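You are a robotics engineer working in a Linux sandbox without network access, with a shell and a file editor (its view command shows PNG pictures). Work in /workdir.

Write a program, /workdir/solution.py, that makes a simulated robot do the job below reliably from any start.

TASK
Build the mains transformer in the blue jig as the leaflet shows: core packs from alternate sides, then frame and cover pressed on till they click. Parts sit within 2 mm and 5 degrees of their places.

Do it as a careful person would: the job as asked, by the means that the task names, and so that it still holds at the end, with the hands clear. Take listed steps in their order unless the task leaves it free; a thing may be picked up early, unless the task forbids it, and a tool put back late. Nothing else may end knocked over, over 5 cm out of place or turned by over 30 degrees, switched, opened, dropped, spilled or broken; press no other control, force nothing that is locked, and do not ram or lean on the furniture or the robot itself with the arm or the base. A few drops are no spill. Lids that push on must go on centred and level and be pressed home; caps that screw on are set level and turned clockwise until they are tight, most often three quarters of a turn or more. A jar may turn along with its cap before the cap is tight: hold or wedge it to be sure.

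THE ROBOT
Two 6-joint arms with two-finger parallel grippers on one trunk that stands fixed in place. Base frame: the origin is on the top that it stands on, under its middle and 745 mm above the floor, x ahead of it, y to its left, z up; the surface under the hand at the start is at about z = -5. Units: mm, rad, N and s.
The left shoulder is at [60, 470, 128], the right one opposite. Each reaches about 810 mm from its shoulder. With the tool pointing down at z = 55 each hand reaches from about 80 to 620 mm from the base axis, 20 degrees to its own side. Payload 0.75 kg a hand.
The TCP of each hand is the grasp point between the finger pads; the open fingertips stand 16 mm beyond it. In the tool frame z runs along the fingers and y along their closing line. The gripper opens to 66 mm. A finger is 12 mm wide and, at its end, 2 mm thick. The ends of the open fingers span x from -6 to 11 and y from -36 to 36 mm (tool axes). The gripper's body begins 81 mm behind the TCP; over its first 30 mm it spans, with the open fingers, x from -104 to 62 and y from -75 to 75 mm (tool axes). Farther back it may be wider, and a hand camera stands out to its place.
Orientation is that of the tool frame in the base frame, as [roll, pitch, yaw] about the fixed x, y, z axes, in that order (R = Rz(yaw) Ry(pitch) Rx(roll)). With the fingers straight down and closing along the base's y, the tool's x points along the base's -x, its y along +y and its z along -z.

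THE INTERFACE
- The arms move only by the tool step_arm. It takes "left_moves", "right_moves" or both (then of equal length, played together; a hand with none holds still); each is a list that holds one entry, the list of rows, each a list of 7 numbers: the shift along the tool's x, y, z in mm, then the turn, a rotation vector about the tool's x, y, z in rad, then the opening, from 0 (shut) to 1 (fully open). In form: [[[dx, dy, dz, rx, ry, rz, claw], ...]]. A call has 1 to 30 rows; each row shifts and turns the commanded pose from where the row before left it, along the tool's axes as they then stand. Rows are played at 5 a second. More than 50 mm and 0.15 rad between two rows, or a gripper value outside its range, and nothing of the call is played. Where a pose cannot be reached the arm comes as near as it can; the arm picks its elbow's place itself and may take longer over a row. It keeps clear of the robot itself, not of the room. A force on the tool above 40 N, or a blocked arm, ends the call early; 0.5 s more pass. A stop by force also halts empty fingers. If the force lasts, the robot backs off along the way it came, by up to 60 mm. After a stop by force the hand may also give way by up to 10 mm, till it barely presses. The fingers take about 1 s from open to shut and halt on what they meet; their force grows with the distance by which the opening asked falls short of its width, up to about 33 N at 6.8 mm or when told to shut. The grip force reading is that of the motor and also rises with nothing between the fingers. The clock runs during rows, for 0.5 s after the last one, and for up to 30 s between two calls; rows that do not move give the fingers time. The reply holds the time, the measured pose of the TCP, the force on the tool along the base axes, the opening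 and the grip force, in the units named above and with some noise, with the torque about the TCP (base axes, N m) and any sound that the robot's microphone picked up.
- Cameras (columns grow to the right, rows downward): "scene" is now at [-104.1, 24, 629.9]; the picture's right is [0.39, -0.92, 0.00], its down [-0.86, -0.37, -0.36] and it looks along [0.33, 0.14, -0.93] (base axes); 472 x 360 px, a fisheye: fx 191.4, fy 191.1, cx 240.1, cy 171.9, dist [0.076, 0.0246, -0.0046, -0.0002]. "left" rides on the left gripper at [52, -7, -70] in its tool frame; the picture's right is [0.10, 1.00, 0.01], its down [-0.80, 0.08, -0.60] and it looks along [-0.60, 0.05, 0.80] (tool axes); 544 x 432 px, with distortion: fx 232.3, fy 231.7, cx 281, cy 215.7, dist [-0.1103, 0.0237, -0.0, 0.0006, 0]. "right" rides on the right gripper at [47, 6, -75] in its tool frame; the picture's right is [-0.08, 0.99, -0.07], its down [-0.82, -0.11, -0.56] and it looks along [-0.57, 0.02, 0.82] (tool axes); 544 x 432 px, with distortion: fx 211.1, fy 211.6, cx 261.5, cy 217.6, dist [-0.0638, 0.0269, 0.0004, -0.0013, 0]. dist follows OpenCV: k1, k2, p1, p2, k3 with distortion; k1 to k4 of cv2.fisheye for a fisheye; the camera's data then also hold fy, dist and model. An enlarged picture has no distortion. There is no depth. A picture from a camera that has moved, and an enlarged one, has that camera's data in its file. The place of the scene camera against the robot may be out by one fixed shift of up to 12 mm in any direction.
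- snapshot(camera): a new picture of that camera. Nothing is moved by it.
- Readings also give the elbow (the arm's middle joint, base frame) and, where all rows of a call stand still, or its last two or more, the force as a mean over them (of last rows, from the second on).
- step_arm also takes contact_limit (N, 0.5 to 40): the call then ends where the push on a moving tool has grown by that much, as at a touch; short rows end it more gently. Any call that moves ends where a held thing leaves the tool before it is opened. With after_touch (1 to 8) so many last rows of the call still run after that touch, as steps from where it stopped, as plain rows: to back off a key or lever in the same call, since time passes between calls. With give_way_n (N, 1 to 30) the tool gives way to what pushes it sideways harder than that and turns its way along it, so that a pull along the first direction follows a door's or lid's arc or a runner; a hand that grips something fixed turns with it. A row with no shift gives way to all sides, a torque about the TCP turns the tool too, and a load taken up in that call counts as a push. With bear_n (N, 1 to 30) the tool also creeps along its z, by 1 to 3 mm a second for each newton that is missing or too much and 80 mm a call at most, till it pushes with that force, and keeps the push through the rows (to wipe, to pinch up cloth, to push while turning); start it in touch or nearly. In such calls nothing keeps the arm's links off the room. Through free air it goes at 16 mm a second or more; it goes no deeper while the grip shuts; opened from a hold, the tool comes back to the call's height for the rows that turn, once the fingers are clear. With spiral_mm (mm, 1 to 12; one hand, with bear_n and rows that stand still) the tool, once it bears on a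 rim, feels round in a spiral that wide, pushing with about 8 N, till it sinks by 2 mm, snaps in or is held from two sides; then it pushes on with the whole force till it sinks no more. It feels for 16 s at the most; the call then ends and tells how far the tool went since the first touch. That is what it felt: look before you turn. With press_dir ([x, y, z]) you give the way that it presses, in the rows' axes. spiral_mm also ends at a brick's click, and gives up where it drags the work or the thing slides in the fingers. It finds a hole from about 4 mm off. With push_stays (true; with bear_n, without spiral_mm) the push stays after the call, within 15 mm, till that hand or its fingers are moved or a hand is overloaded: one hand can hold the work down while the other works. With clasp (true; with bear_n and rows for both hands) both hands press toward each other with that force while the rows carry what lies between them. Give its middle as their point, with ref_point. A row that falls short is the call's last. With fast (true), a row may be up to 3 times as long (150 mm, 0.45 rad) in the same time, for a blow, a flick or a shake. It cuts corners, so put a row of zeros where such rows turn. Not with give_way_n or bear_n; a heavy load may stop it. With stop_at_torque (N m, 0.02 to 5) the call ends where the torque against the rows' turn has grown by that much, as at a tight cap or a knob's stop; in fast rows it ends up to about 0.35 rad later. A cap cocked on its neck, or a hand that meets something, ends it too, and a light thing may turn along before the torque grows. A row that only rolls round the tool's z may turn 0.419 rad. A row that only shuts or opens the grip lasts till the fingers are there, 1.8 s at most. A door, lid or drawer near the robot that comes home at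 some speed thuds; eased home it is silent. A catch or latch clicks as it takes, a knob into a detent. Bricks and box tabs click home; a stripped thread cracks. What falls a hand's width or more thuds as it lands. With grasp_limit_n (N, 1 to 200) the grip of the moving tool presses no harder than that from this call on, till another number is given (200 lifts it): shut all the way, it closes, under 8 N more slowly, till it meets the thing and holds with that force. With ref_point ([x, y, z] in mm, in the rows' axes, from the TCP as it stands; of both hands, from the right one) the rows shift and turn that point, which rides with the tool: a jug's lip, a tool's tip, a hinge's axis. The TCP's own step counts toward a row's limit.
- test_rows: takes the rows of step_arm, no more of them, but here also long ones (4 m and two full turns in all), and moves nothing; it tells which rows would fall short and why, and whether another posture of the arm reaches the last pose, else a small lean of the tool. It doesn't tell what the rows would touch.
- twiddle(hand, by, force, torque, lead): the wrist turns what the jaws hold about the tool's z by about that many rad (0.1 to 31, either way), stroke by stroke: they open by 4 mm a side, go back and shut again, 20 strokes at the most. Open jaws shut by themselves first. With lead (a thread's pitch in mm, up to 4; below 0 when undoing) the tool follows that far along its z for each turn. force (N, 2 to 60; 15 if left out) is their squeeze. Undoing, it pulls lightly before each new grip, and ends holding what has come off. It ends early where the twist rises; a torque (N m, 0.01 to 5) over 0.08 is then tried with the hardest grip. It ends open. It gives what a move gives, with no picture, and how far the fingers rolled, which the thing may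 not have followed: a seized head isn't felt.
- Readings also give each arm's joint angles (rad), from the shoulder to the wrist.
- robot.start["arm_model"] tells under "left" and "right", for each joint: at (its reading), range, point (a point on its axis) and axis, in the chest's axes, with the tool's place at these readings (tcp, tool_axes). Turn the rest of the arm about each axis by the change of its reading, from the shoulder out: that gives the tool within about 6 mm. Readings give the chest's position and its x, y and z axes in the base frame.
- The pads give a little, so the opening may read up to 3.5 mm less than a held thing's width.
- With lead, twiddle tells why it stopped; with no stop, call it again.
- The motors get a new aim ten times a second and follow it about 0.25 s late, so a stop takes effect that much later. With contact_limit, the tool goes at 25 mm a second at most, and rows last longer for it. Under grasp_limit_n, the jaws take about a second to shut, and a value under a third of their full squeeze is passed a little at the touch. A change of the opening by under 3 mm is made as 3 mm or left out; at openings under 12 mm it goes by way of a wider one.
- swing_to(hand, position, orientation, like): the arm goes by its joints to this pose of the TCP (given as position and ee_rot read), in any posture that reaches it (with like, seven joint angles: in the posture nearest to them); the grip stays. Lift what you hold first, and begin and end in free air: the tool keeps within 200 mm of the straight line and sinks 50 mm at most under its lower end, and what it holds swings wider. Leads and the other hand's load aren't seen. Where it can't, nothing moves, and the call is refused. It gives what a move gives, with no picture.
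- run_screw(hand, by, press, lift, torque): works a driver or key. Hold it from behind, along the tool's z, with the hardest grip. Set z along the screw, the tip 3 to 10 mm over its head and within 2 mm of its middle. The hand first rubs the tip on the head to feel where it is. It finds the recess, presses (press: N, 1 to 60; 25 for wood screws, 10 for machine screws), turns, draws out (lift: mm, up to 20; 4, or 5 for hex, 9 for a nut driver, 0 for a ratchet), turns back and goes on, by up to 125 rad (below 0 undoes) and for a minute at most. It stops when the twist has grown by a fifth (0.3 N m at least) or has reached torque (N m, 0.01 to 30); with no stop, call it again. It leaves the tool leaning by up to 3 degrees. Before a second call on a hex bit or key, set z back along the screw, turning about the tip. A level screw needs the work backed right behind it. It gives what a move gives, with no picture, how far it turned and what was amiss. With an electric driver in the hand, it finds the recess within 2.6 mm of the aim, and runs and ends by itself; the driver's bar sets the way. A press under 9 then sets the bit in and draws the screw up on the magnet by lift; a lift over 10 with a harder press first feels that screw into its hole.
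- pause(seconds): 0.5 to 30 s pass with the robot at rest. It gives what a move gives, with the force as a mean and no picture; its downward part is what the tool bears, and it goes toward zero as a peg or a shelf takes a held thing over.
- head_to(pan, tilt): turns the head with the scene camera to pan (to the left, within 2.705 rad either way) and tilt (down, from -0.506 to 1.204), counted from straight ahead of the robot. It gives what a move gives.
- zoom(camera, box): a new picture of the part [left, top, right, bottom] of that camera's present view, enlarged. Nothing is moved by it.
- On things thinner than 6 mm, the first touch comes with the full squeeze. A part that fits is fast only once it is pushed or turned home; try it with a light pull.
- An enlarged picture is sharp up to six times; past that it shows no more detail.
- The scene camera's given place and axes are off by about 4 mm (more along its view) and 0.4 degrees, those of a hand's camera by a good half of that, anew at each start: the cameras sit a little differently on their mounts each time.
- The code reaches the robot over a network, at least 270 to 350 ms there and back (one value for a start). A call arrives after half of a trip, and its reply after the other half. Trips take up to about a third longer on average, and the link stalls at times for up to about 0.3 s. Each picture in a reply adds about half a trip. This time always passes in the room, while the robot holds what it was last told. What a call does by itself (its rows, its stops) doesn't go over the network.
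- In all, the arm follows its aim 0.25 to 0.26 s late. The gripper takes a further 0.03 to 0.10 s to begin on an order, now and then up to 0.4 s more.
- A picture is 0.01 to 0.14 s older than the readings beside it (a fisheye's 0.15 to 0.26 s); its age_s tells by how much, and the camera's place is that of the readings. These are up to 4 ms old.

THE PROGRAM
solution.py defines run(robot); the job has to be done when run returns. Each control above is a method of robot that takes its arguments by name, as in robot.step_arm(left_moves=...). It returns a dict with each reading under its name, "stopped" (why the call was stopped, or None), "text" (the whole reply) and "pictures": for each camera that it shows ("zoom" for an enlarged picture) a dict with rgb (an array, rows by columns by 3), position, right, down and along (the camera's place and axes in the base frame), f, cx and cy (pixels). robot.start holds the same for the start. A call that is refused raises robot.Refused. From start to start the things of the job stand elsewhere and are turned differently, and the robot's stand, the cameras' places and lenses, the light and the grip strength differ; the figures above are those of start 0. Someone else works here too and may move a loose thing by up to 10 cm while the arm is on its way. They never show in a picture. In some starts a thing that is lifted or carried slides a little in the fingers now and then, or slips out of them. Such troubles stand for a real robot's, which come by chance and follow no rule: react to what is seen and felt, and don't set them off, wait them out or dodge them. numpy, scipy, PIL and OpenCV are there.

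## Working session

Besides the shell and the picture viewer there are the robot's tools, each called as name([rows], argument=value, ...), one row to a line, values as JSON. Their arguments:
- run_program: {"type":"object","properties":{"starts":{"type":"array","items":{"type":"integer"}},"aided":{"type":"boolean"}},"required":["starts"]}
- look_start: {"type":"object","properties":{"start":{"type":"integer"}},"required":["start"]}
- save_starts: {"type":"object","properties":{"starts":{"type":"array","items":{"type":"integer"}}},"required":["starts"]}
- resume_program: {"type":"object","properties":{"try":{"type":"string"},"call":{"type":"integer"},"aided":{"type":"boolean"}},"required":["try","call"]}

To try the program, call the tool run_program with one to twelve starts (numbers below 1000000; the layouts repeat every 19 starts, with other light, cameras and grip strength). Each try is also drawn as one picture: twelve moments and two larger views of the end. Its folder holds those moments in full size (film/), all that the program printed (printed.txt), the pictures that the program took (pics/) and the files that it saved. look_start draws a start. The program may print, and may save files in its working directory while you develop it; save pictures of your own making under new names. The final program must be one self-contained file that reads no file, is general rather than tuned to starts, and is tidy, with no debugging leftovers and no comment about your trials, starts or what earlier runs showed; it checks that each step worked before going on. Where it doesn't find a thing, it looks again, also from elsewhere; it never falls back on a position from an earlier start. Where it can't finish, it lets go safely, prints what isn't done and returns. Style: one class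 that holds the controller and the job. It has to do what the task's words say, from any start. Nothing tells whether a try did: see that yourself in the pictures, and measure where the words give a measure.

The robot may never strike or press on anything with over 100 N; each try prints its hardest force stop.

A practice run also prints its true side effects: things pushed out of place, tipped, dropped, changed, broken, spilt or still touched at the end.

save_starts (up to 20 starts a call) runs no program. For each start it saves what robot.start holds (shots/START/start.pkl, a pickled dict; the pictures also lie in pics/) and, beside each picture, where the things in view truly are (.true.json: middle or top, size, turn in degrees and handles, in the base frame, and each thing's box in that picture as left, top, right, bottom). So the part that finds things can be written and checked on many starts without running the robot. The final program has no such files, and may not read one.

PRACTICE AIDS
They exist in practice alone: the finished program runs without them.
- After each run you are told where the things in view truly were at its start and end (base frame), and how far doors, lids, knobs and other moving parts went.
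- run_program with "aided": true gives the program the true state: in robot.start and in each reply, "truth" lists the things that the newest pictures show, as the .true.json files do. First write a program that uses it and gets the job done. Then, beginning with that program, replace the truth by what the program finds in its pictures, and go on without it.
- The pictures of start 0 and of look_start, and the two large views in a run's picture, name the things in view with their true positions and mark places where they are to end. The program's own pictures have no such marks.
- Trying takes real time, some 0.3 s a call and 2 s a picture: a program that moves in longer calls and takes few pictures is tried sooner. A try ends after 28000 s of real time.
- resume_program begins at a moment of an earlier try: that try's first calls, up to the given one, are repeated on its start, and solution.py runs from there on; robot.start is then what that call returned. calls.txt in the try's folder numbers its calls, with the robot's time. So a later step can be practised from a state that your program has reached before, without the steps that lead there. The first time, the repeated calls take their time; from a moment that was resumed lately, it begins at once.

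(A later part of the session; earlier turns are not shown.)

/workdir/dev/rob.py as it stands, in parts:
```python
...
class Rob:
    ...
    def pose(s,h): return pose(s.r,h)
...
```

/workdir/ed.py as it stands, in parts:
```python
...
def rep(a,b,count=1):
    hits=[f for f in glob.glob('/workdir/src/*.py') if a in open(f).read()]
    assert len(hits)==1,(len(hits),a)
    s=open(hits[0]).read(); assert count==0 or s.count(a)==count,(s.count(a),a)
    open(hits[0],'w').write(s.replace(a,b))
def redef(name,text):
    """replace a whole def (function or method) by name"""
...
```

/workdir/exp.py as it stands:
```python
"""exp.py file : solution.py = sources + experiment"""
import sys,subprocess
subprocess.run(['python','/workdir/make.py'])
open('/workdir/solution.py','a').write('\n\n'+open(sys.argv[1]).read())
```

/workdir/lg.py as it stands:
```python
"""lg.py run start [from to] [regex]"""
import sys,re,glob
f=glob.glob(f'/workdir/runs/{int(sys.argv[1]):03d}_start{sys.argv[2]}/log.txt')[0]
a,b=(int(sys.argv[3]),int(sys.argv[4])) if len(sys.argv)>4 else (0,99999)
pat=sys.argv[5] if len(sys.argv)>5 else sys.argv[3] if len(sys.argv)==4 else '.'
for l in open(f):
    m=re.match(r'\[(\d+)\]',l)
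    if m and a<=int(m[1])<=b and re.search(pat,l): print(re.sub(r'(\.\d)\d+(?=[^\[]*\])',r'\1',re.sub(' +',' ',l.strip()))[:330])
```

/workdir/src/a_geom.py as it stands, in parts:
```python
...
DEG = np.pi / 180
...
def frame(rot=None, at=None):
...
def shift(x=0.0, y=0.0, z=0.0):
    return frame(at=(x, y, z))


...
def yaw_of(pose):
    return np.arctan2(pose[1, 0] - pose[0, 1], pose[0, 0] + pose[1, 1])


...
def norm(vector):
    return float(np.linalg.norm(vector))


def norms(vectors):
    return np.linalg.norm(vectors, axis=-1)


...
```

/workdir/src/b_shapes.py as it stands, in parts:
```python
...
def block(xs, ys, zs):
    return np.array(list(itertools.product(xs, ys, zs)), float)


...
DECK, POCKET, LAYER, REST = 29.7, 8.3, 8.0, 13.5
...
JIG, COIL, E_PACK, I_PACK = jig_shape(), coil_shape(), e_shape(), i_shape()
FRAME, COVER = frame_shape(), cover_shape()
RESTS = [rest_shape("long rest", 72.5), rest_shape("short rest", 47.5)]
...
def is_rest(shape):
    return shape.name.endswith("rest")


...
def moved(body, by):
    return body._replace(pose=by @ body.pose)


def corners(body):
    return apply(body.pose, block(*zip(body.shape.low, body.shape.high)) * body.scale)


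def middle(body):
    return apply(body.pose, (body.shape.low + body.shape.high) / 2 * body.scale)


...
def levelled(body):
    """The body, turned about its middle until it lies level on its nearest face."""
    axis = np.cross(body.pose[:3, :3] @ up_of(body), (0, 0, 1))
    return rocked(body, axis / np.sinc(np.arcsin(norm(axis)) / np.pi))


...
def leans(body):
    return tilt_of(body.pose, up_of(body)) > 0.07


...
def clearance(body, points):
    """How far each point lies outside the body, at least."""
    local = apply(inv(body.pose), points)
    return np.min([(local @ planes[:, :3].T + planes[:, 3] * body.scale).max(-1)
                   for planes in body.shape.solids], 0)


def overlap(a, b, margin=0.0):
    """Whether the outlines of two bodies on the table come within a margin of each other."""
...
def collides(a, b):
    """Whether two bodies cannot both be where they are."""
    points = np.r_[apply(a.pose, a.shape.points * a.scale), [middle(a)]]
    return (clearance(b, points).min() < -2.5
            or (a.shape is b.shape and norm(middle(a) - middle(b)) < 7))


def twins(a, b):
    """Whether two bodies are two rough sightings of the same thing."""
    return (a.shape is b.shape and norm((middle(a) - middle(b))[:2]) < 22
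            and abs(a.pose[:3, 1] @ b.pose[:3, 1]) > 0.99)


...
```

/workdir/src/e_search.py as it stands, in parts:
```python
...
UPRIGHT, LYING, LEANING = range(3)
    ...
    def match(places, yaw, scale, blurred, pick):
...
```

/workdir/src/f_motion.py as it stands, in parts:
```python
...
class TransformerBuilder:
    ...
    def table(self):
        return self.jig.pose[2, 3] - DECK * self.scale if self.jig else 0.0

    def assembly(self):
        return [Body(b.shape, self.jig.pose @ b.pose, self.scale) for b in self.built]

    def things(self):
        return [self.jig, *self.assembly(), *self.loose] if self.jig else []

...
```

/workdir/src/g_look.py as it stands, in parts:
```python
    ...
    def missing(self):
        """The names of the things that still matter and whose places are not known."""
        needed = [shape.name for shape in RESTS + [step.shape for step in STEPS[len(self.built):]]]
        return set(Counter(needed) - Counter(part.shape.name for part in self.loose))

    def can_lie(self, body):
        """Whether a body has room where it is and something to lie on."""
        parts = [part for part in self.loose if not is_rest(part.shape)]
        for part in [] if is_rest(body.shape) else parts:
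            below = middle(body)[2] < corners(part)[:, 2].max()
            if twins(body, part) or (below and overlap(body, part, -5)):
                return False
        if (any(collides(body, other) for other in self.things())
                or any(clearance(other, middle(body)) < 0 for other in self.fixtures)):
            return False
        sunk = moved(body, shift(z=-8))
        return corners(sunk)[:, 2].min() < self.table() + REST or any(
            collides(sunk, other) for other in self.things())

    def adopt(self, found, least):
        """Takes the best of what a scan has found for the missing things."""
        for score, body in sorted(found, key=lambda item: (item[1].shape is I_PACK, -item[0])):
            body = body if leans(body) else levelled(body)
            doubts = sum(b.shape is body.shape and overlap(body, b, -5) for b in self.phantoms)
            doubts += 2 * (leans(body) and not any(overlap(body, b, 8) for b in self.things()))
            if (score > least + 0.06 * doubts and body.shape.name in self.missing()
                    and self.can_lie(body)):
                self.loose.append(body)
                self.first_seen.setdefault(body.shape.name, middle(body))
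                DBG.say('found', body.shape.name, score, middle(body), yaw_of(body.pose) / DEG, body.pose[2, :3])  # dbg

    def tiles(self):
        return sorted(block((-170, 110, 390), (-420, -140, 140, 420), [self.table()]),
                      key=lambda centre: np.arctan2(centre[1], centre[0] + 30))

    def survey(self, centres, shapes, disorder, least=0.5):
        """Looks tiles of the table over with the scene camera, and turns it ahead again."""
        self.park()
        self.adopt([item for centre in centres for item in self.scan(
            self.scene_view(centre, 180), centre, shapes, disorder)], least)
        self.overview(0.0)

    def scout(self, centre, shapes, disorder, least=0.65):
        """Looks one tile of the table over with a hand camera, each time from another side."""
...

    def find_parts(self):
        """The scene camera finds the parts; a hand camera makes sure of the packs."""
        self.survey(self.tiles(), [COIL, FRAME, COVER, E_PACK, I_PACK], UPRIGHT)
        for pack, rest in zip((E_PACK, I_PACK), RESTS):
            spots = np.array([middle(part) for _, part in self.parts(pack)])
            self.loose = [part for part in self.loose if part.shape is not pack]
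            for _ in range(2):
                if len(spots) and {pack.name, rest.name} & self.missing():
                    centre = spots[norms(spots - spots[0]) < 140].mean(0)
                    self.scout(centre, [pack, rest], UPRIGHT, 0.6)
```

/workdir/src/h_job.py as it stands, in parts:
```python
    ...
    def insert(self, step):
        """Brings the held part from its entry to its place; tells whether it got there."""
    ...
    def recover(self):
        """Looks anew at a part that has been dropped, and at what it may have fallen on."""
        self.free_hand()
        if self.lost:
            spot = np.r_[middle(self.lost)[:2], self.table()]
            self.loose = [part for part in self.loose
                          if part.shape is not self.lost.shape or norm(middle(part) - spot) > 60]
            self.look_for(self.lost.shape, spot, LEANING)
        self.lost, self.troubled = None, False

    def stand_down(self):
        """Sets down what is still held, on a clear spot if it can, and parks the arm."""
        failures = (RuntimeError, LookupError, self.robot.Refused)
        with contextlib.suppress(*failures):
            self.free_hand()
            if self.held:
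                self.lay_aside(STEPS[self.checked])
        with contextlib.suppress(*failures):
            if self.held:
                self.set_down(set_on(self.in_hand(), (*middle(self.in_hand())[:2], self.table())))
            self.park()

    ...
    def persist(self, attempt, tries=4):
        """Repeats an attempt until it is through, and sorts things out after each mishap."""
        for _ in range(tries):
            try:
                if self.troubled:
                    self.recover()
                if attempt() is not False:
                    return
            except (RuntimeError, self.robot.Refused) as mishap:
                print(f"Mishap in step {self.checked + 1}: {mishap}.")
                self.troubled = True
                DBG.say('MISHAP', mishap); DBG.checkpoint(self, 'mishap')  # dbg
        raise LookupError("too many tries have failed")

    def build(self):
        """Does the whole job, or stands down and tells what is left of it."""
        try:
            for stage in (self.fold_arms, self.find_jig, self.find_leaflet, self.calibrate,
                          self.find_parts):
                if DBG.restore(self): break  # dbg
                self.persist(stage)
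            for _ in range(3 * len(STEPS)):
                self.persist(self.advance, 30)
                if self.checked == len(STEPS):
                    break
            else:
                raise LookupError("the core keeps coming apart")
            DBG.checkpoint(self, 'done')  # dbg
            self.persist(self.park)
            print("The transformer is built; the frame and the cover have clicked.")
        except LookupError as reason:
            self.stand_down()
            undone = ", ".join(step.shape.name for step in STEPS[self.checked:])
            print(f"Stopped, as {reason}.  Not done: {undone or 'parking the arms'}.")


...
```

```bash
cd /workdir && python lg.py 049 158 0 2000 'found|MISHAP' | head -60; echo; python lg.py 049 167 0 2000 'found|MISHAP' | head -40
```

```text
[66] found frame 0.971 [-52.5 156.5 16.7 ] 1.970 [ 0. -0. 1.]
[66] found cover 0.956 [ 289.4 -115.2 5.4] 65.169 [0. 0. 1.]
[66] found E pack 0.852 [357.1 425.7 15.5] -135.674 [0. 0. 1.]
[66] found E pack 0.832 [291.4 371.0 15.5] 57.995 [0. 0. 1.]
[66] found E pack 0.783 [422.6 359.5 15.5] -135.873 [0. 0. 1.]
[66] found E pack 0.746 [359.2 297.2 15.5] -136.283 [0. 0. 1.]
[66] found coil 0.707 [126.3 199.2 26.1] 124.649 [-0. 0. 1.]
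[66] found I pack 0.907 [-21.2 163. 2.0] 2.040 [-0. 0. 1.]
[66] found I pack 0.765 [108.2 19.7 15.5] 159.258 [-0. -0. 1.]
[66] found I pack 0.760 [163.3 -0.2 15.5] 160.486 [-0. -0. 1.]
[66] found I pack 0.746 [125.1 -82.7 15.5] 160.638 [-0. -0. 1.]
[71] found E pack 0.814 [292.3 367.0 15.5] 56.947 [ 0. -0. 1.]
[71] found E pack 0.764 [357.4 294.6 15.5] -135.994 [ 0. -0. 1.]
[71] found E pack 0.692 [355.9 420.2 15.5] -135.258 [ 0. -0. 1.]
[75] found E pack 0.731 [418.6 355.8 15.5] -135.575 [0. 0. 1.]
[180] found I pack 0.815 [110.2 22.7 15.6] 159.846 [0. 0. 1.]
[317] found I pack 0.666 [-34.7 150.5 38. ] -77.339 [0.1 0.7 0.6]
[321] found I pack 0.742 [-20.8 128.8 17.5] -73.306 [0.0 0.6 0.7]
[321] found I pack 0.604 [ 3.0 135.2 41.3] -73.471 [0.0 0.8 0.4]
[345] found I pack 0.603 [-37.6 160.6 35.7] 102.782 [0.1 0.7 0.6]
[445] found I pack 0.783 [154.7 -0.5 15.6] 160.562 [-0. 0. 1.]
[445] found I pack 0.765 [125.1 -82.5 15.6] 160.787 [-0. 0. 1.]
[445] found I pack 0.725 [433.1 370.1 15.6] 45.032 [0. 0. 1.]
[660] found I pack 0.858 [504.0 352.2 38.9 ] -115.864 [-0.1 0.5 0.8]
[714] found I pack 0.706 [-159.2 399.0 2.6] 0.056 [-0. 0. 1.]
[716] MISHAP no hand can take the I pack
[739] found I pack 0.680 [-157.7 399.9 15.1] 179.096 [0. 0. 1.]
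[793] found I pack 0.683 [ 70.2 -63.0 16.1] 160.663 [-0. -0. 1.]
[951] found cover 0.984 [238.6 -52.7 6.3 ] 66.400 [0. 0. 1.]

[67] found cover 0.988 [109.0 149.3 3.7 ] 76.556 [-0. 0. 1.]
[67] found frame 0.900 [217.8 -47.4 14.3] 111.428 [-0. 0. 1.]
[67] found E pack 0.864 [216.4 262.9 13.9] -160.325 [ 0. -0. 1.]
[67] found E pack 0.750 [192.1 341.3 13.9] -159.961 [-0. -0. 1.]
[67] found E pack 0.730 [136.2 234.5 13.9] -159.282 [-0. -0. 1.]
[67] found coil 0.670 [232.1 70.5 23.2] 97.722 [ 0. -0. 1.]
[67] found E pack 0.663 [112.3 313.1 13.9] -159.531 [-0. -0. 1.]
[67] found I pack 0.889 [ 180.7 -191.4 13.9] 76.069 [-0. 0. 1.]
[67] found I pack 0.838 [ 167.1 -246.9 13.9] 76.420 [-0. 0. 1.]
[67] found I pack 0.834 [ 97.7 -171.3 13.9] 74.422 [ 0. -0. 1.]
[67] found I pack 0.621 [ 89.0 -239.3 13.9] 42.051 [-0. -0. 1.]
[72] found E pack 0.809 [182.4 351.5 13.9] -159.643 [ 0. -0. 1.]
[72] found E pack 0.796 [133.3 240.1 13.9] -159.724 [0. 0. 1.]
[72] found E pack 0.764 [103.2 322.4 13.9] -159.753 [-0. 0. 1.]
[72] found E pack 0.716 [212.6 268.9 13.9] -160.444 [ 0. -0. 1.]
[81] found I pack 0.864 [ 164.5 -250.9 13.9] 76.775 [ 0. -0. 1.]
[81] found I pack 0.747 [ 178.4 -194.7 13.9] 75.616 [-0. -0. 1.]
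[81] found I pack 0.650 [ 93.7 -174.7 13.9] 79.263 [-0. -0. 1.]
[81] found I pack 0.630 [ 84.7 -242.7 13.9] 40.729 [0. 0. 1.]
[81] found short rest 0.817 [ 129.1 -212.9 3.0] 166.425 [0. 0. 1.]
[97] MISHAP stopped in row 10 (left hand): the held thing left the tool; the commanded pose is now the measured one
[414] found coil 0.677 [215.8 22.1 24.5] -41.809 [-0.8 0.1 -0.5]
```

```bash
cd /workdir && cp -r src old/src12 && cat ed.py && sed -n 1,30p src/a_geom.py && grep -n "first_seen" -r src dev/*.py exp.py make.py | head -20; cat make.py; ls dev
```

```text
import glob
def rep(a,b,count=1):
    hits=[f for f in glob.glob('/workdir/src/*.py') if a in open(f).read()]
    assert len(hits)==1,(len(hits),a)
    s=open(hits[0]).read(); assert count==0 or s.count(a)==count,(s.count(a),a)
    open(hits[0],'w').write(s.replace(a,b))
def redef(name,text):
    """replace a whole def (function or method) by name"""
    import re
    hits=[(f,m) for f in glob.glob('/workdir/src/*.py') for m in re.finditer(r'^( {0,4})def %s\('%name,open(f).read(),re.M)]
    assert len(hits)==1,(len(hits),name)
    f,m=hits[0]; s=open(f).read(); n=len(m[1])
    e=re.search(r'\n\n+ {0,%d}\S'%n,s[m.end():]); end=m.end()+e.start() if e else len(s.rstrip('\n'))
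    t=text.strip('\n')
    open(f,'w').write(s[:m.start()]+t+s[end:] if t else s[:m.start()].rstrip('\n')+s[end:])
"""Builds an EI mains transformer in its jig with two soft-jointed arms.

The scene camera finds the things.  The hand cameras then measure, by fitting
solid models to edges, where a part lies, how it sits in the fingers and where
the jig is; every fine move closes the loop on these measurements.
Lengths are in mm, angles in rad, and poses are 4 x 4 matrices.
"""
import contextlib
import functools
import itertools
from collections import Counter, namedtuple
from types import SimpleNamespace

import cv2
import numpy as np
from scipy.spatial import ConvexHull
from scipy.spatial.transform import Rotation

HANDS = ("left", "right")
DEG = np.pi / 180

Shape = namedtuple("Shape", "name solids low high points tangents bulges patches halo")
Body = namedtuple("Body", "shape pose scale", defaults=[1.0])
View = namedtuple("View", "picture pose f size tone maps")
Fit = namedtuple("Fit", "body support information")
Plan = namedtuple("Plan", "cost arm index part grip berth", defaults=[None])


# ---------------------------------------------------------------- geometry

src/f_motion.py:63:        self.scene_fix, self.first_seen = frame(), {}
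src/g_look.py:300:                self.first_seen.setdefault(body.shape.name, middle(body))
src/h_job.py:241:            self.look_for(step.shape, self.first_seen.get(step.shape.name, self.jig.pose[:3, 3]))
import glob,sys,re
parts=[open(f).read().strip('\n') for f in sorted(glob.glob('/workdir/src/[a-z]_*.py'))]
s=''
for p in parts: s+=('' if not s else '\n\n' if p.startswith(' ') else '\n\n\n')+p
s+='\n'
if 'final' in sys.argv: s=''.join(l for l in s.splitlines(True) if not l.rstrip().endswith('# dbg'))
else: s=s.replace('import itertools\n','import itertools\nimport sys; sys.path.insert(0, "/workdir/dev"); import dbg as DBG\n',1)
compile(s,'solution.py','exec'); open('/workdir/solution.py','w').write(s); print(len(s.splitlines()),'lines')
B.pkl
M0.pkl
M19.pkl
W.pkl
__pycache__
ba.py
base.py
cal1.py
cal2.py
cal3.py
cal4.py
col.py
core1.py
creep.py
dbg.py
dims.py
drift.py
drift2.py
e1.py
e2.py
eflip.py
eflip2.py
ends1.py
ends2.py
ends3.py
ent.py
fin.py
fin2.py
fing.py
frm.py
gap1.py
held1.py
held2.py
held3.py
ident.py
isup.py
jig.py
jump.py
lib.py
lit.py
loose1.py
low1.py
low2.py
mv.py
mv2.py
mv3.py
mv4.py
mv5.py
o1.txt
o2.txt
pl1.py
q1.py
rem.py
res.py
rng.py
rob.py
sc4.py
scan2.py
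scan3.py
shapes_param.py
sl1.py
st1.py
st2.py
st3.py
st4.py
st5.py
st6.py
st7.py
st8.py
st9.py
sv.py
sv0.py
sv1.py
sv2.py
t.py
tb.py
trimq.py
unused.py
way1.py
x1.py
x2.py
x3.py
x4.py
x5.py
x6.py
x7.py
x8.py
x9.py
```

```bash
cd /workdir && cat > /tmp/e1.py <<'EOF'
import sys; sys.path.insert(0,'/workdir')
from ed import *
redef('can_lie','''
    def can_lie(self, body):
        """Whether a body has room where it is and something to lie on.

        A bulky part may have pushed a loose one aside as it fell.
        """
        parts = [part for part in self.loose if not is_rest(part.shape)]
        bulky = body.shape is not I_PACK and not is_rest(body.shape)
        for part in [] if is_rest(body.shape) else parts:
            below = middle(body)[2] < corners(part)[:, 2].max()
            if twins(body, part) or (below and overlap(body, part, -20 if bulky else -5)):
                return False
        firm = [self.jig, *self.assembly()] if bulky else self.things()
        if (any(collides(body, other) for other in firm)
                or any(clearance(other, middle(body)) < 0 for other in self.fixtures)):
            return False
        sunk = moved(body, shift(z=-8))
        return corners(sunk)[:, 2].min() < self.table() + REST or any(
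            collides(sunk, other) for other in self.things())

    def suspicion(self, body):
        """How many reasons there are to doubt a finding.

        The edge or the shadow of any other thing can pass for an I pack.
        """
        reasons = sum(b.shape is body.shape and overlap(body, b, -5) for b in self.phantoms)
        reasons += 2 * (leans(body) and not any(overlap(body, b, 8) for b in self.things()))
        return reasons + (body.shape is I_PACK and any(
            overlap(body, b, 8) for b in self.loose + self.fixtures
            if b.shape is not I_PACK and not is_rest(b.shape)))
''')
redef('adopt','''
    def adopt(self, found, least):
        """Takes the best of what a scan has found for the missing things, the I packs last."""
        found = [(score, body if leans(body) else levelled(body)) for score, body in found]
        for last in (False, True):
            rated = [(score, self.suspicion(body), body) for score, body in found
                     if (body.shape is I_PACK) == last]
            for score, reasons, body in sorted(rated, key=lambda item: 0.2 * item[1] - item[0]):
                if (score > least + 0.06 * reasons and body.shape.name in self.missing()
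                        and self.can_lie(body)):
                    self.loose.append(body)
                    DBG.say('found', body.shape.name, score, reasons, middle(body), yaw_of(body.pose) / DEG, body.pose[2, :3])  # dbg
''')
redef('look_for','''
    def look_for(self, shape, spot):
        """Looks for a part about a spot, then where such parts have lain or fallen.

        If no other part of its shape is left, it looks everywhere.
        """
        near, haunts = np.array([*spot[:2], self.table()]), self.haunts[shape.name][::-1]
        close = [(self.scout, near, haunts[0][1], 0.75), (self.survey, [near], UPRIGHT, 0.8)]
        close += [(self.scout, *haunt, least) for least in (0.65, 0.6) for haunt in haunts]
        grid = sorted(block(range(-200, 601, 160), range(-480, 481, 160), [self.table()]),
                      key=lambda centre: norm(centre - near))
        wide = [(self.survey, self.tiles(), LYING, 0.65)]
        wide += [(self.scout, centre, LEANING, 0.65) for centre in (near, *grid)]
        for k, (look, where, how, least) in enumerate(close + wide):
            if shape.name not in self.missing() or (k >= len(close) and self.parts(shape)):
                return
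            look(where, [shape], how, least)
''')
redef('find_parts','''
    def find_parts(self):
        """The scene camera finds the parts; a hand camera makes sure of the packs."""
        shapes = [COIL, FRAME, COVER, E_PACK, I_PACK]
        self.survey(self.tiles(), shapes, UPRIGHT)
        for shape in shapes:
            spots = np.array([middle(part) for _, part in self.parts(shape)] or [middle(self.jig)])
            crowd = max(norms(spots[:, None] - spots) < 140, key=sum)
            self.haunts[shape.name] = [(spots[crowd].mean(0), UPRIGHT)]
        for pack, rest in zip((E_PACK, I_PACK), RESTS):
            self.loose = [part for part in self.loose if part.shape is not pack]
            for _ in range(2):
                if {pack.name, rest.name} & self.missing():
                    self.scout(self.haunts[pack.name][0][0], [pack, rest], UPRIGHT, 0.6)
''')
rep('self.scene_fix, self.first_seen = frame(), {}','self.scene_fix, self.haunts = frame(), {}')
rep('self.look_for(step.shape, self.first_seen.get(step.shape.name, self.jig.pose[:3, 3]))','self.look_for(step.shape, self.haunts[step.shape.name][-1][0])')
rep('''            self.look_for(self.lost.shape, spot, LEANING)
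''','''            self.haunts[self.lost.shape.name].append((spot, LEANING))
            self.look_for(self.lost.shape, spot)
''')
rep('except (RuntimeError, self.robot.Refused) as mishap:','except (RuntimeError, ValueError, self.robot.Refused) as mishap:')
rep('failures = (RuntimeError, LookupError, self.robot.Refused)','failures = (RuntimeError, LookupError, ValueError, self.robot.Refused)')
EOF
python /tmp/e1.py && grep -n "def norms" -A3 src/a_geom.py; grep -h "found" runs/04[5-9]_*/log.txt | awk '{gsub(/[\[\]]/,"",$1); if ($1>100) print}' | cut -c1-150 | head -70
```

```text
92:def norms(vectors):
93-    return np.linalg.norm(vectors, axis=-1)
94-
95-
67 found cover 0.990 [268.48 194.44 0.55] 139.526 [-0. 0. 1.]
67 found frame 0.886 [372.26 -51.42 11.52] 118.032 [-0. 0. 1.]
67 found E pack 0.845 [ -23.06 -179.05 10.73] 45.518 [-0. -0. 1.]
67 found E pack 0.786 [-137.8 -184.65 10.73] 82.746 [-0. 0. 1.]
67 found E pack 0.777 [-102.42 -105.94 10.73] -84.498 [ 0. -0. 1.]
67 found E pack 0.775 [ -82.76 -240.99 10.73] 46.460 [0. 0. 1.]
67 found coil 0.613 [187.17 154.47 20.7 ] 105.449 [-0. 0. 1.]
67 found I pack 0.976 [322.54 53.74 10.73] 59.857 [-0. -0. 1.]
67 found I pack 0.946 [254.4 -13.36 10.73] 139.254 [0. 0. 1.]
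67 found I pack 0.932 [267.4 91.56 10.73] 139.082 [0. 0. 1.]
67 found I pack 0.749 [220.66 17.89 10.73] 66.289 [-0. -0. 1.]
73 found E pack 0.866 [-104.54 -106.64 10.73] -85.134 [-0. 0. 1.]
73 found E pack 0.790 [ -85.14 -241.88 10.73] 45.879 [-0. -0. 1.]
73 found E pack 0.749 [ -24.95 -180.9 10.73] 44.457 [-0. -0. 1.]
73 found E pack 0.696 [-140.34 -184. 10.73] 81.210 [0. 0. 1.]
80 found I pack 0.914 [249.82 -11.97 10.73] 138.584 [-0. 0. 1.]
80 found I pack 0.888 [213.66 18.63 10.73] 64.825 [-0. -0. 1.]
80 found I pack 0.834 [318.1 53.86 10.73] 59.160 [-0. -0. 1.]
80 found short rest 0.710 [256.9 40.05 -0.23] 48.021 [ 0. -0. 1.]
83 found I pack 0.880 [263.54 92.59 10.73] 138.465 [-0. 0. 1.]
609 found I pack 0.707 [ 91.02 -123.38 69.69] -136.085 [0.01 0.43 0.9 ]
626 found I pack 0.857 [ 32.82 -85.02 29.99] -150.132 [0.05 0.63 0.78]
644 found I pack 0.914 [103.4 -71.33 45.65] 39.953 [0.03 0.11 0.99]
661 found I pack 0.853 [ 70.98 -26.11 14.47] -105.609 [-0.08 0.69 0.72]
678 found I pack 0.719 [100.29 -78.39 59.78] 44.775 [0.05 0.55 0.83]
696 found I pack 0.803 [ 28.8 -65.94 17.11] -136.710 [0.17 0.67 0.72]
714 found I pack 0.677 [ -40.65 -186.42 -3.07] 45.329 [ 0. -0. 1.]
833 found I pack 0.865 [ -1.2 -87.5 24.18] 158.325 [-0.13 0.51 0.85]
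855 found I pack 0.785 [-126.93 12.86 9.93] 139.068 [0.12 0.39 0.91]
878 found I pack 0.843 [-58.41 -31.16 16.56] 97.881 [-0.13 0.68 0.72]
916 found I pack 0.953 [268.13 92.42 10.27] 139.330 [-0. 0. 1.]
1092 found I pack 0.849 [ 72.61 -34.11 19.15] -126.499 [0.02 0.68 0.73]
1108 found I pack 0.839 [30.66 54.34 -3.46] 24.987 [ 0. -0. 1.]
1595 found I pack 0.938 [68.58 -1.3 10.8 ] -105.374 [-0.03 0.69 0.72]
1614 found I pack 0.831 [115.87 -59.28 26.66] 26.698 [ 0.06 -0.04 1. ]
71 found cover 0.979 [176.02 98.24 3.1 ] 50.623 [0. 0. 1.]
71 found E pack 0.833 [ 39.73 -346.99 13.58] 78.096 [-0. -0. 1.]
71 found coil 0.809 [286.58 81.43 21.38] 25.647 [-0. -0. 1.]
71 found frame 0.793 [311. -67.68 13.04] -176.051 [0. 0. 1.]
71 found E pack 0.783 [ -52.14 -327.31 13.58] 77.804 [ 0. -0. 1.]
71 found E pack 0.738 [ 59.08 -259.24 13.58] 77.170 [0. 0. 1.]
71 found E pack 0.701 [ -32.29 -239.52 13.58] 78.512 [-0. 0. 1.]
71 found I pack 0.922 [108.23 260.09 13.58] 144.834 [ 0. -0. 1.]
71 found I pack 0.886 [ 60.22 294.65 13.58] 144.805 [-0. 0. 1.]
71 found I pack 0.827 [ 8.83 222.55 13.58] 144.580 [-0. -0. 1.]
71 found I pack 0.809 [ 62.41 177.9 13.58] 19.547 [-0. -0. 1.]
76 found E pack 0.842 [ 39.91 -343.76 13.58] 77.952 [-0. 0. 1.]
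76 found E pack 0.838 [ 58.6 -256.41 13.58] 78.397 [0. 0. 1.]
76 found E pack 0.817 [ -32.3 -237.11 13.58] 77.713 [0. 0. 1.]
76 found E pack 0.789 [ -50.7 -324.49 13.58] 78.066 [0. 0. 1.]
83 found I pack 0.884 [ 65.48 173.54 13.58] 19.759 [ 0. -0. 1.]
83 found I pack 0.873 [ 11.82 217.39 13.58] 144.303 [0. 0. 1.]
83 found I pack 0.864 [110.66 254.93 13.58] 144.681 [ 0. -0. 1.]
83 found I pack 0.847 [ 63.11 288.84 13.58] 144.172 [-0. -0. 1.]
86 found short rest 0.689 [ 61.22 236.63 3.08] 54.404 [ 0. -0. 1.]
681 found E pack 0.866 [ 34.4 -61.16 19.69] -150.744 [0.03 0.55 0.84]
696 found I pack 0.833 [ 71.11 -40.73 30.63] -108.909 [0.23 0.63 0.74]
713 found E pack 0.823 [ 189.91 -192.77 20.71] 0.819 [0.06 0.61 0.79]
730 found E pack 0.716 [ 200.46 -215.74 20.03] -174.090 [0.09 0.84 0.54]
768 found I pack 0.658 [ 203.34 -223.26 3.59] -0.589 [-0.06 0.76 0.64]
786 found E pack 0.818 [ 181.43 -187.89 30.77] 6.986 [0.09 0.6 0.8 ]
786 found E pack 0.721 [ 163.51 -152.81 66.93] 25.071 [0.02 0.56 0.83]
824 found E pack 0.854 [ 9.22 -333.37 27.52] -54.058 [-0.56 0.4 0.72]
849 found I pack 0.692 [285.84 -70.13 -0.53] 4.581 [0. 0. 1.]
891 found I pack 0.803 [ 117.1 -242.44 -0.85] 177.084 [0. 0. 1.]
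910 found I pack 0.832 [ 117.09 -239.89 -2.53] 0.407 [-0.1 0.09 0.99]
928 found I pack 0.829 [ 181.21 -134.73 -8.04] 171.515 [ 0.13 -0.07 0.99]
945 found I pack 0.695 [ 195.85 -233.64 4.75] -0.954 [-0.09 0.26 0.96]
966 found I pack 0.674 [ 210.17 -221.58 13.17] 175.113 [0.08 0.41 0.91]
1068 found I pack 0.692 [ 123.21 -243.53 -0.79] 1.839 [-0. -0. 1.]
```

```bash
cd /workdir && for d in runs/04[4-9]_*; do [ -f $d/log.txt ] && { echo "== $d $(tail -1 $d/printed.txt | cut -c1-60)"; grep -E "found|MISHAP" $d/log.txt | python -c "
import sys,re
for l in sys.stdin:
    n=int(re.match(r'\[(\d+)\]',l)[1])
    if n>95 or 'MISHAP' in l: print('  ',re.sub(r'(\.\d)\d+(?=[^\[]*\])',r'\1',re.sub(' +',' ',l.strip()))[:110])
" | head -8; }; done
```

```text
== runs/044_start112 The transformer is built; the frame and the cover have click
   [672] MISHAP the frame would not go home
   [699] MISHAP the frame would not go home
== runs/044_start113 The transformer is built; the frame and the cover have click
   [318] MISHAP the fingers did not close on the E pack
== runs/044_start114 The transformer is built; the frame and the cover have click
== runs/044_start115 ValueError: 'I pack' is not in list
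   [358] MISHAP stopped in row 7 (left hand): the held thing left the tool; the commanded pose is now the measure
== runs/044_start116 The transformer is built; the frame and the cover have click
== runs/044_start117 ValueError: 'I pack' is not in list
   [458] MISHAP stopped in row 14 (left hand): the held thing left the tool; the commanded pose is now the measur
== runs/044_start118 The transformer is built; the frame and the cover have click
== runs/044_start119 The transformer is built; the frame and the cover have click
== runs/044_start120 ValueError: 'I pack' is not in list
   [413] MISHAP stopped in row 30 (left hand): the held thing left the tool; the commanded pose is now the measur
== runs/044_start121 The transformer is built; the frame and the cover have click
   [98] found coil 0.785 [121.5 86.6 18.6] -117.186 [0.1 0.0 0.9]
   [118] found coil 0.761 [122.3 88.5 16.2] 61.603 [-0. -0. 1.]
== runs/044_start122 The transformer is built; the frame and the cover have click
== runs/044_start123 The transformer is built; the frame and the cover have click
== runs/045_start124 The transformer is built; the frame and the cover have click
   [585] MISHAP the fingers did not close on the I pack
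   [609] found I pack 0.707 [ 91.0 -123.3 69.6] -136.085 [0.0 0.4 0.9 ]
   [626] found I pack 0.857 [ 32.8 -85.0 29.9] -150.132 [0.0 0.6 0.7]
   [644] found I pack 0.914 [103.4 -71.3 45.6] 39.953 [0.0 0.1 0.9]
   [661] found I pack 0.853 [ 70.9 -26.1 14.4] -105.609 [-0.0 0.6 0.7]
   [678] found I pack 0.719 [100.2 -78.3 59.7] 44.775 [0.0 0.5 0.8]
   [696] found I pack 0.803 [ 28.8 -65.9 17.1] -136.710 [0.1 0.6 0.7]
   [714] found I pack 0.677 [ -40.6 -186.4 -3.0] 45.329 [ 0. -0. 1.]
== runs/045_start125 Stopped, as the coil no longer stands in its pocket.  Not do
   [681] found E pack 0.866 [ 34.4 -61.1 19.6] -150.744 [0.0 0.5 0.8]
   [696] found I pack 0.833 [ 71.1 -40.7 30.6] -108.909 [0.2 0.6 0.7]
   [713] found E pack 0.823 [ 189.9 -192.7 20.7] 0.819 [0.0 0.6 0.7]
   [730] found E pack 0.716 [ 200.4 -215.7 20.0] -174.090 [0.0 0.8 0.5]
   [768] found I pack 0.658 [ 203.3 -223.2 3.5] -0.589 [-0.0 0.7 0.6]
   [786] found E pack 0.818 [ 181.4 -187.8 30.7] 6.986 [0.0 0.6 0.8 ]
   [786] found E pack 0.721 [ 163.5 -152.8 66.9] 25.071 [0.0 0.5 0.8]
   [824] found E pack 0.854 [ 9.2 -333.3 27.5] -54.058 [-0.5 0.4 0.7]
== runs/045_start126 Stopped, as the coil no longer stands in its pocket.  Not do
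   [292] MISHAP the I pack would not go home
   [725] found E pack 0.708 [-123.4 -242.2 26.7] 137.528 [-0.0 -0.8 0.5]
   [742] found E pack 0.752 [-125.8 -284.3 30.4] 48.570 [ 0.0 -0.8 0.5]
   [751] found I pack 0.789 [154.0 178.9 13.7 ] 1.402 [0. 0. 1.]
   [816] found E pack 0.724 [107.9 130.0 24.9] 14.109 [-0.1 -0.6 0.7]
   [837] found E pack 0.708 [53.0 67.4 26.2] -36.439 [0.0 0.6 0.7]
   [879] found I pack 0.836 [165.2 161.8 43.2] -81.458 [0.0 0.9 0.4]
   [958] MISHAP the I pack does not sit in its place
== runs/045_start127 Stopped, as the coil no longer stands in its pocket.  Not do
   [606] MISHAP stopped in row 7 (right hand): the held thing left the tool; the commanded pose is now the measur
   [612] found I pack 0.982 [101.4 -73.6 32.7] 45.586 [-0. 0. 1.]
   [632] MISHAP the I pack has shifted in the fingers
   [681] MISHAP the I pack would not go home
   [707] MISHAP the I pack would not go home
   [730] MISHAP the jig was not seen
== runs/045_start128 Stopped, as the coil no longer stands in its pocket.  Not do
   [679] found E pack 0.805 [-31.7 -59.2 15.0] -25.336 [-0.0 -0.6 0.7]
   [697] found I pack 0.761 [ 48.3 -93.9 49.8] 52.082 [0. 0. 1.]
   [719] found I pack 0.803 [ 49.0 -92.6 49.9] 52.114 [-0. 0. 1.]
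   [799] MISHAP the I pack has shifted in the fingers
   [827] MISHAP the fingers did not close on the I pack
   [854] found I pack 0.717 [ 156.7 -125.9 3.3] 79.318 [0. 0. 1.]
   [857] found I pack 0.722 [ 126.9 -120.8 22.3] -87.904 [-0.0 0.5 0.8]
   [857] found I pack 0.690 [ 58.5 -191.6 19.6] -105.358 [0.1 0.2 0.9]
== runs/045_start129 Stopped, as too many tries have failed.  Not done: I pack, E
   [636] MISHAP the E pack has shifted in the fingers
   [661] found I pack 0.677 [130.9 30.5 37.6] 88.736 [0.0 0.1 0.9]
   [677] found I pack 0.901 [191.0 -31.9 35.3 ] 3.409 [-0.1 0.5 0.8]
   [693] found I pack 0.722 [313.9 34.8 32.4] 155.117 [-0.2 0.6 0.7]
   [758] MISHAP the I pack does not sit in its place
   [791] found I pack 0.612 [122.7 -18.1 74.2] -78.757 [0.0 0.6 0.7]
   [809] found I pack 0.807 [106.4 -23.7 73.3] -166.111 [0.1 0.6 0.7]
   [825] found I pack 0.701 [ 66.3 -30.8 15.4] -131.992 [-0.0 0.6 0.7]
== runs/045_start130 Stopped, as the coil no longer stands in its pocket.  Not do
   [651] found E pack 0.908 [191.0 -96.3 8.6] 137.254 [0.0 0.7 0.6]
   [668] found I pack 0.782 [ 175.1 -101.3 48.4] 50.490 [0.2 0.6 0.7]
   [689] found I pack 0.672 [214.5 -76.0 15.9] -142.340 [-0.0 0.7 0.6 ]
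   [741] MISHAP the I pack does not sit in its place
== runs/045_start131 Stopped, as the coil no longer stands in its pocket.  Not do
   [596] found I pack 0.849 [ 114.5 -122.5 47.7] 57.650 [0. 0. 1.]
   [660] MISHAP the fingers did not close on the I pack
   [672] MISHAP the fingers did not close on the I pack
   [692] found I pack 0.854 [ 101.6 -165.6 44.5] 57.863 [0. 0. 1.]
   [703] MISHAP the fingers did not close on the I pack
   [723] MISHAP stopped in row 2 (right hand): the held thing left the tool; the commanded pose is now the measur
   [738] found I pack 0.868 [ 189.4 -148.5 25.7] 88.852 [-0.1 0.1 0.9]
   [943] found I pack 0.887 [ 118.5 -115.4 39.4] 56.405 [-0.0 -0.1 0.9]
== runs/045_start132 Stopped, as the coil no longer stands in its pocket.  Not do
   [550] found E pack 0.630 [ 226.3 -154.3 17.7] 132.608 [-0.0 0.8 0.5]
   [567] found I pack 0.689 [120.6 68.3 13.4] -149.207 [-0.0 0.6 0.7]
   [632] MISHAP the I pack does not sit in its place
== runs/045_start133 Stopped, as the coil no longer stands in its pocket.  Not do
   [438] MISHAP there is no free way for the arm
   [439] MISHAP there is no free way for the arm
   [646] found E pack 0.902 [ 61.5 126.9 6.8] -172.707 [-0.0 0.5 0.8]
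   [699] found E pack 0.783 [ 79.8 149.7 22.7 ] -30.597 [-0.4 0.6 0.6]
   [719] found I pack 0.828 [198.3 118.0 13.9] 123.236 [-0. 0. 1.]
   [737] found E pack 0.921 [86.6 79.1 24.4] 35.854 [-0.4 -0.5 0.7]
   [759] found E pack 0.697 [ 13.4 136.7 15.2] -128.290 [0.1 0.6 0.7]
   [782] found I pack 0.781 [168.9 46.9 13.9] 45.406 [ 0.1 -0. 0.9]
== runs/045_start134 Stopped, as the coil no longer stands in its pocket.  Not do
   [566] found E pack 0.845 [115.9 -70.3 7.8] 84.185 [0.2 0.0 0.9]
   [614] found I pack 0.697 [176.9 96.3 11.6] 128.457 [-0.1 0.5 0.7]
   [622] found I pack 0.803 [281.8 65.9 4.3] 132.815 [ 0. -0. 1.]
   [638] found E pack 0.923 [ 213.7 -102.8 15.4 ] 39.048 [-0.1 0.5 0.8]
   [729] found I pack 0.904 [267.5 -77.6 4.3] 10.989 [0. 0. 1.]
   [734] found I pack 0.887 [254.8 -93.7 25.6] -37.277 [0.0 0.5 0.8]
   [734] found I pack 0.776 [267.5 85.8 3.6 ] 42.049 [0. 0. 1.]
   [750] found I pack 0.793 [ 239.4 -132.5 19.4] 136.527 [ 0. -0. 1.]
== runs/045_start135 Stopped, as the coil no longer stands in its pocket.  Not do
   [419] MISHAP the E pack would not go home
   [558] found I pack 0.728 [106.1 -80.6 49.5] 62.576 [-0.1 0.0 0.9]
   [578] found I pack 0.747 [127.9 -41.0 63.9] 59.175 [-0.0 0.0 1. ]
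   [625] found I pack 0.957 [350.3 182.8 17.4] 144.217 [-0. -0. 1.]
   [703] found E pack 0.605 [ -3.8 -145.2 16.9] -20.650 [0.0 0.8 0.5]
   [746] found E pack 0.845 [103.1 -78.8 41.7 ] 61.163 [ 0.4 -0. 0.8]
   [825] MISHAP the I pack would not go home
   [858] MISHAP the I pack would not go home
== runs/046_start136 Stopped, as too many tries have failed.  Not done: I pack, f
   [383] found I pack 0.951 [216.9 78.5 26.2] 120.053 [ 0. -0. 1.]
   [402] found I pack 0.913 [215.7 78.9 30.7] 117.348 [-0.0 0.0 1. ]
   [464] found I pack 0.816 [318.8 42.3 16.5] -84.966 [0.1 0.3 0.9]
   [482] found I pack 0.721 [325.7 40.6 21.0] 94.007 [0. 0.5 0.8]
   [495] MISHAP the fingers did not close on the I pack
   [511] MISHAP stopped in row 7 (left hand): the held thing left the tool; the commanded pose is now the measure
   [517] found I pack 0.962 [323.0 41.6 -2.9 ] 92.685 [0. 0. 1.]
   [527] found I pack 0.751 [330.9 48.9 18.1] -83.166 [0.2 0.2 0.9]
== runs/046_start137 The transformer is built; the frame and the cover have click
   [128] MISHAP stopped in row 9 (right hand): the held thing left the tool; the commanded pose is now the measur
   [134] found E pack 0.843 [ -68.0 -238.0 37.7] -163.874 [-0.0 0.8 0.5]
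   [143] found E pack 0.773 [ 37.5 -82.5 31.3 ] -166.974 [-0.1 0.6 0.7]
   [442] found I pack 0.938 [104.9 -26.5 29.9] -141.411 [-0.1 0.1 0.9]
   [462] found I pack 0.996 [105.3 -26.9 28.9] 39.617 [0.0 0.0 1. ]
   [486] found I pack 0.962 [105.3 -26.0 28.5] 39.220 [-0. 0. 1.]
   [713] MISHAP there is no free way for the arm
   [714] MISHAP there is no free way for the arm
== runs/046_start138 The transformer is built; the frame and the cover have click
   [659] found I pack 0.845 [148.9 19.8 46.9] 52.198 [0.1 0.1 0.9]
   [677] found I pack 0.911 [237.1 33.3 25.3] 60.145 [0.0 0.6 0.7]
   [685] found I pack 0.839 [355.0 104.9 -4.8] 89.803 [ 0. -0. 1.]
== runs/046_start139 The transformer is built; the frame and the cover have click
   [299] found I pack 0.779 [138.3 -86.7 16.6] 160.569 [-0. 0. 1.]
   [299] found I pack 0.700 [-24.3 157.2 3.1] 1.782 [ 0. -0. 1.]
   [299] found I pack 0.692 [160.2 1.8 16.6] 160.340 [ 0. -0. 1.]
   [410] found I pack 0.753 [299.4 144.3 3.1] 55.452 [-0. 0. 1.]
   [631] found I pack 0.826 [101.2 20.2 16.4] 160.142 [0. 0. 1.]
   [738] found E pack 0.825 [334.1 269.4 21.8] 137.749 [ 0.0 -0.6 0.7]
   [791] found E pack 0.665 [305.9 217.7 40.2] 38.317 [-0.1 0.5 0.8]
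   [808] found E pack 0.827 [260.5 119.2 9.4] 55.393 [-0.0 0.2 0.9]
== runs/046_start140 The transformer is built; the frame and the cover have click
   [349] MISHAP the E pack would not go home
   [464] MISHAP the E pack would not go home
   [827] MISHAP the E pack would not go home
   [844] MISHAP the E pack would not go home
   [910] MISHAP the E pack would not go home
   [962] MISHAP the E pack would not go home
   [1055] MISHAP the E pack would not go home
   [1076] MISHAP the E pack would not go home
== runs/046_start141 The transformer is built; the frame and the cover have click
   [221] MISHAP stopped in row 5 (right hand): the held thing left the tool; the commanded pose is now the measur
   [227] found E pack 0.948 [-236.4 -188.3 12.1] 28.532 [-0. 0. 1.]
   [397] found I pack 0.977 [ 77.1 -65.4 24.2] 5.682 [0. 0. 1.]
   [465] found I pack 0.736 [ 24.7 -108.7 50.0] 45.212 [-0.0 0.0 0.9]
== runs/046_start142 The transformer is built; the frame and the cover have click
   [699] found I pack 0.795 [142.8 -23. 41.3] 135.743 [ 0.0 -0.1 0.9]
== runs/046_start143 The transformer is built; the frame and the cover have click
   [91] MISHAP there is no free way for the arm
   [92] MISHAP there is no free way for the arm
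   [455] found I pack 0.997 [121.8 -62.5 27.9] 27.386 [ 0.1 -0.0 0.9]
   [1007] MISHAP there is no free way for the arm
   [1008] MISHAP there is no free way for the arm
== runs/046_start144 The transformer is built; the frame and the cover have click
   [417] found I pack 0.660 [129.9 -84.4 59.6] 172.612 [0.0 0.8 0.5 ]
   [437] found I pack 0.674 [130.0 -86.8 44.9] 176.654 [0.1 0.8 0.5]
   [454] found I pack 0.814 [127.9 -97.3 43.3] 173.513 [0.0 0.4 0.9]
   [819] found I pack 0.809 [215.3 243.6 -0.4] 44.881 [ 0. -0. 1.]
== runs/046_start145 The transformer is built; the frame and the cover have click
   [286] MISHAP stopped in row 6 (left hand): the held thing left the tool; the commanded pose is now the measure
   [301] found I pack 0.674 [137.0 234.2 18.9] 171.853 [0.2 0.5 0.8 ]
   [525] found I pack 0.823 [145.1 262.1 10.9] 176.578 [ 0.0 -0.0 1. ]
   [541] MISHAP the I pack has shifted in the fingers
   [574] found I pack 0.861 [355.1 104.0 -3.7] 88.210 [-0. -0. 1.]
   [590] found I pack 0.847 [382.1 54.1 0.8] 84.372 [-0. 0. 1.]
   [707] found I pack 0.693 [104.2 12.3 81.9 ] -101.172 [0.2 0.1 0.9]
   [723] found I pack 0.797 [99.0 52.8 51.3] 75.461 [0.0 0.1 0.9]
== runs/047_start146 The transformer is built; the frame and the cover have click
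   [546] MISHAP the E pack would not go home
   [559] MISHAP the E pack would not go home
   [611] MISHAP the E pack would not go home
   [678] MISHAP the fingers did not close on the I pack
== runs/047_start147 The transformer is built; the frame and the cover have click
   [553] MISHAP the I pack would not go home
== runs/047_start148 The transformer is built; the frame and the cover have click
   [625] found I pack 0.919 [ 83.5 -240.5 12.7] 42.727 [-0. -0. 1.]
== runs/047_start149 The transformer is built; the frame and the cover have click
== runs/047_start150 The transformer is built; the frame and the cover have click
   [227] MISHAP stopped in row 6 (right hand): the held thing left the tool; the commanded pose is now the measur
   [233] found E pack 0.864 [ 18.4 -240.3 12.7] -153.355 [0. 0. 1.]
   [414] MISHAP stopped in row 7 (left hand): the held thing left the tool; the commanded pose is now the measure
   [425] found I pack 0.817 [179.5 178.8 13.7] 134.924 [-0. 0. 1.]
== runs/047_start151 The transformer is built; the frame and the cover have click
== runs/047_start152 The transformer is built; the frame and the cover have click
   [435] MISHAP stopped in row 7 (left hand): the held thing left the tool; the commanded pose is now the measure
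   [451] found I pack 0.845 [200.0 114.5 19.5] -36.638 [0.1 0.1 0.9]
   [542] MISHAP there is no free way for the arm
   [543] MISHAP there is no free way for the arm
== runs/047_start153 The transformer is built; the frame and the cover have click
== runs/047_start154 The transformer is built; the frame and the cover have click
   [499] MISHAP the I pack does not sit in its place
== runs/047_start155 The transformer is built; the frame and the cover have click
   [646] MISHAP the E pack would not go home
   [779] MISHAP the E pack would not go home
== runs/047_start156 The transformer is built; the frame and the cover have click
== runs/047_start157 The transformer is built; the frame and the cover have click
== runs/048_start152 The transformer is built; the frame and the cover have click
== runs/049_start158 The transformer is built; the frame and the cover have click
   [180] found I pack 0.815 [110.2 22.7 15.6] 159.846 [0. 0. 1.]
   [317] found I pack 0.666 [-34.7 150.5 38. ] -77.339 [0.1 0.7 0.6]
   [321] found I pack 0.742 [-20.8 128.8 17.5] -73.306 [0.0 0.6 0.7]
   [321] found I pack 0.604 [ 3.0 135.2 41.3] -73.471 [0.0 0.8 0.4]
   [345] found I pack 0.603 [-37.6 160.6 35.7] 102.782 [0.1 0.7 0.6]
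   [445] found I pack 0.783 [154.7 -0.5 15.6] 160.562 [-0. 0. 1.]
   [445] found I pack 0.765 [125.1 -82.5 15.6] 160.787 [-0. 0. 1.]
   [445] found I pack 0.725 [433.1 370.1 15.6] 45.032 [0. 0. 1.]
== runs/049_start159 Stopped, as too many tries have failed.  Not done: I pack, E
   [195] found I pack 0.886 [-60.4 139.1 -0.2] 161.817 [0.2 0.3 0.9 ]
   [195] found I pack 0.846 [57.5 66.5 23.6] -29.096 [0.1 0.6 0.7]
   [195] found I pack 0.790 [70.6 53.7 26.7] -68.155 [0.0 0.6 0.7]
   [195] found I pack 0.666 [41.8 53.3 7.6] -2.614 [0.0 0.5 0.8]
   [257] MISHAP the fingers did not close on the I pack
   [278] found I pack 0.786 [148.8 -22.7 22.0] -27.706 [0.0 0.3 0.9]
   [278] found I pack 0.716 [-57.6 86.0 32.3] -133.275 [-0.1 0.6 0.7]
   [304] found I pack 0.605 [ 62.4 -118.3 25.3 ] 63.547 [ 0.1 -0.0 0.9]
== runs/049_start160 The transformer is built; the frame and the cover have click
   [134] MISHAP stopped in row 11 (right hand): the held thing left the tool; the commanded pose is now the measu
   [140] found E pack 0.842 [-137.8 -223.2 17.4] 124.666 [0. 0. 1.]
   [150] found E pack 0.755 [-17.9 -69.5 15.1] 170.602 [0.1 0.6 0.7]
   [170] found E pack 0.832 [ -78.9 -185.6 21.3 ] -62.404 [-0.0 0.5 0.8]
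   [284] MISHAP stopped in row 6 (right hand): the held thing left the tool; the commanded pose is now the measur
   [290] found E pack 0.864 [-165.9 -249.0 22.7] 39.432 [-0.1 -0.6 0.7]
   [427] found E pack 0.855 [ 22.6 -273.3 29.9] -116.392 [-0. -0.5 0.8]
   [471] found E pack 0.784 [-175.4 -232.4 12.3 ] 78.125 [-0.6 -0.5 0.6]
== runs/049_start161 The transformer is built; the frame and the cover have click
== runs/049_start162 The transformer is built; the frame and the cover have click
   [241] MISHAP stopped in row 20 (right hand): the held thing left the tool; the commanded pose is now the measu
   [247] found E pack 0.788 [ 39.1 -222.5 -5.1] -97.612 [0. 0. 1.]
== runs/049_start163 The transformer is built; the frame and the cover have click
== runs/049_start164 The transformer is built; the frame and the cover have click
== runs/049_start165 The transformer is built; the frame and the cover have click
   [684] MISHAP the frame would not go home
   [716] MISHAP the frame would not go home
   [885] found cover 0.987 [365.9 -1.7 -1.5] 48.133 [0. 0. 1.]
== runs/049_start166 The transformer is built; the frame and the cover have click
== runs/049_start167 Stopped, as no coil can be found.  Not done: coil, E pack, I
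   [97] MISHAP stopped in row 10 (left hand): the held thing left the tool; the commanded pose is now the measure
   [414] found coil 0.677 [215.8 22.1 24.5] -41.809 [-0.8 0.1 -0.5]
== runs/049_start168 The transformer is built; the frame and the cover have click
   [691] MISHAP the frame would not go home
== runs/049_start169 The transformer is built; the frame and the cover have click
   [293] MISHAP stopped in row 7 (right hand): the held thing left the tool; the commanded pose is now the measur
   [301] found I pack 0.931 [112.7 111.5 12.1] 134.769 [-0. -0. 1.]
```

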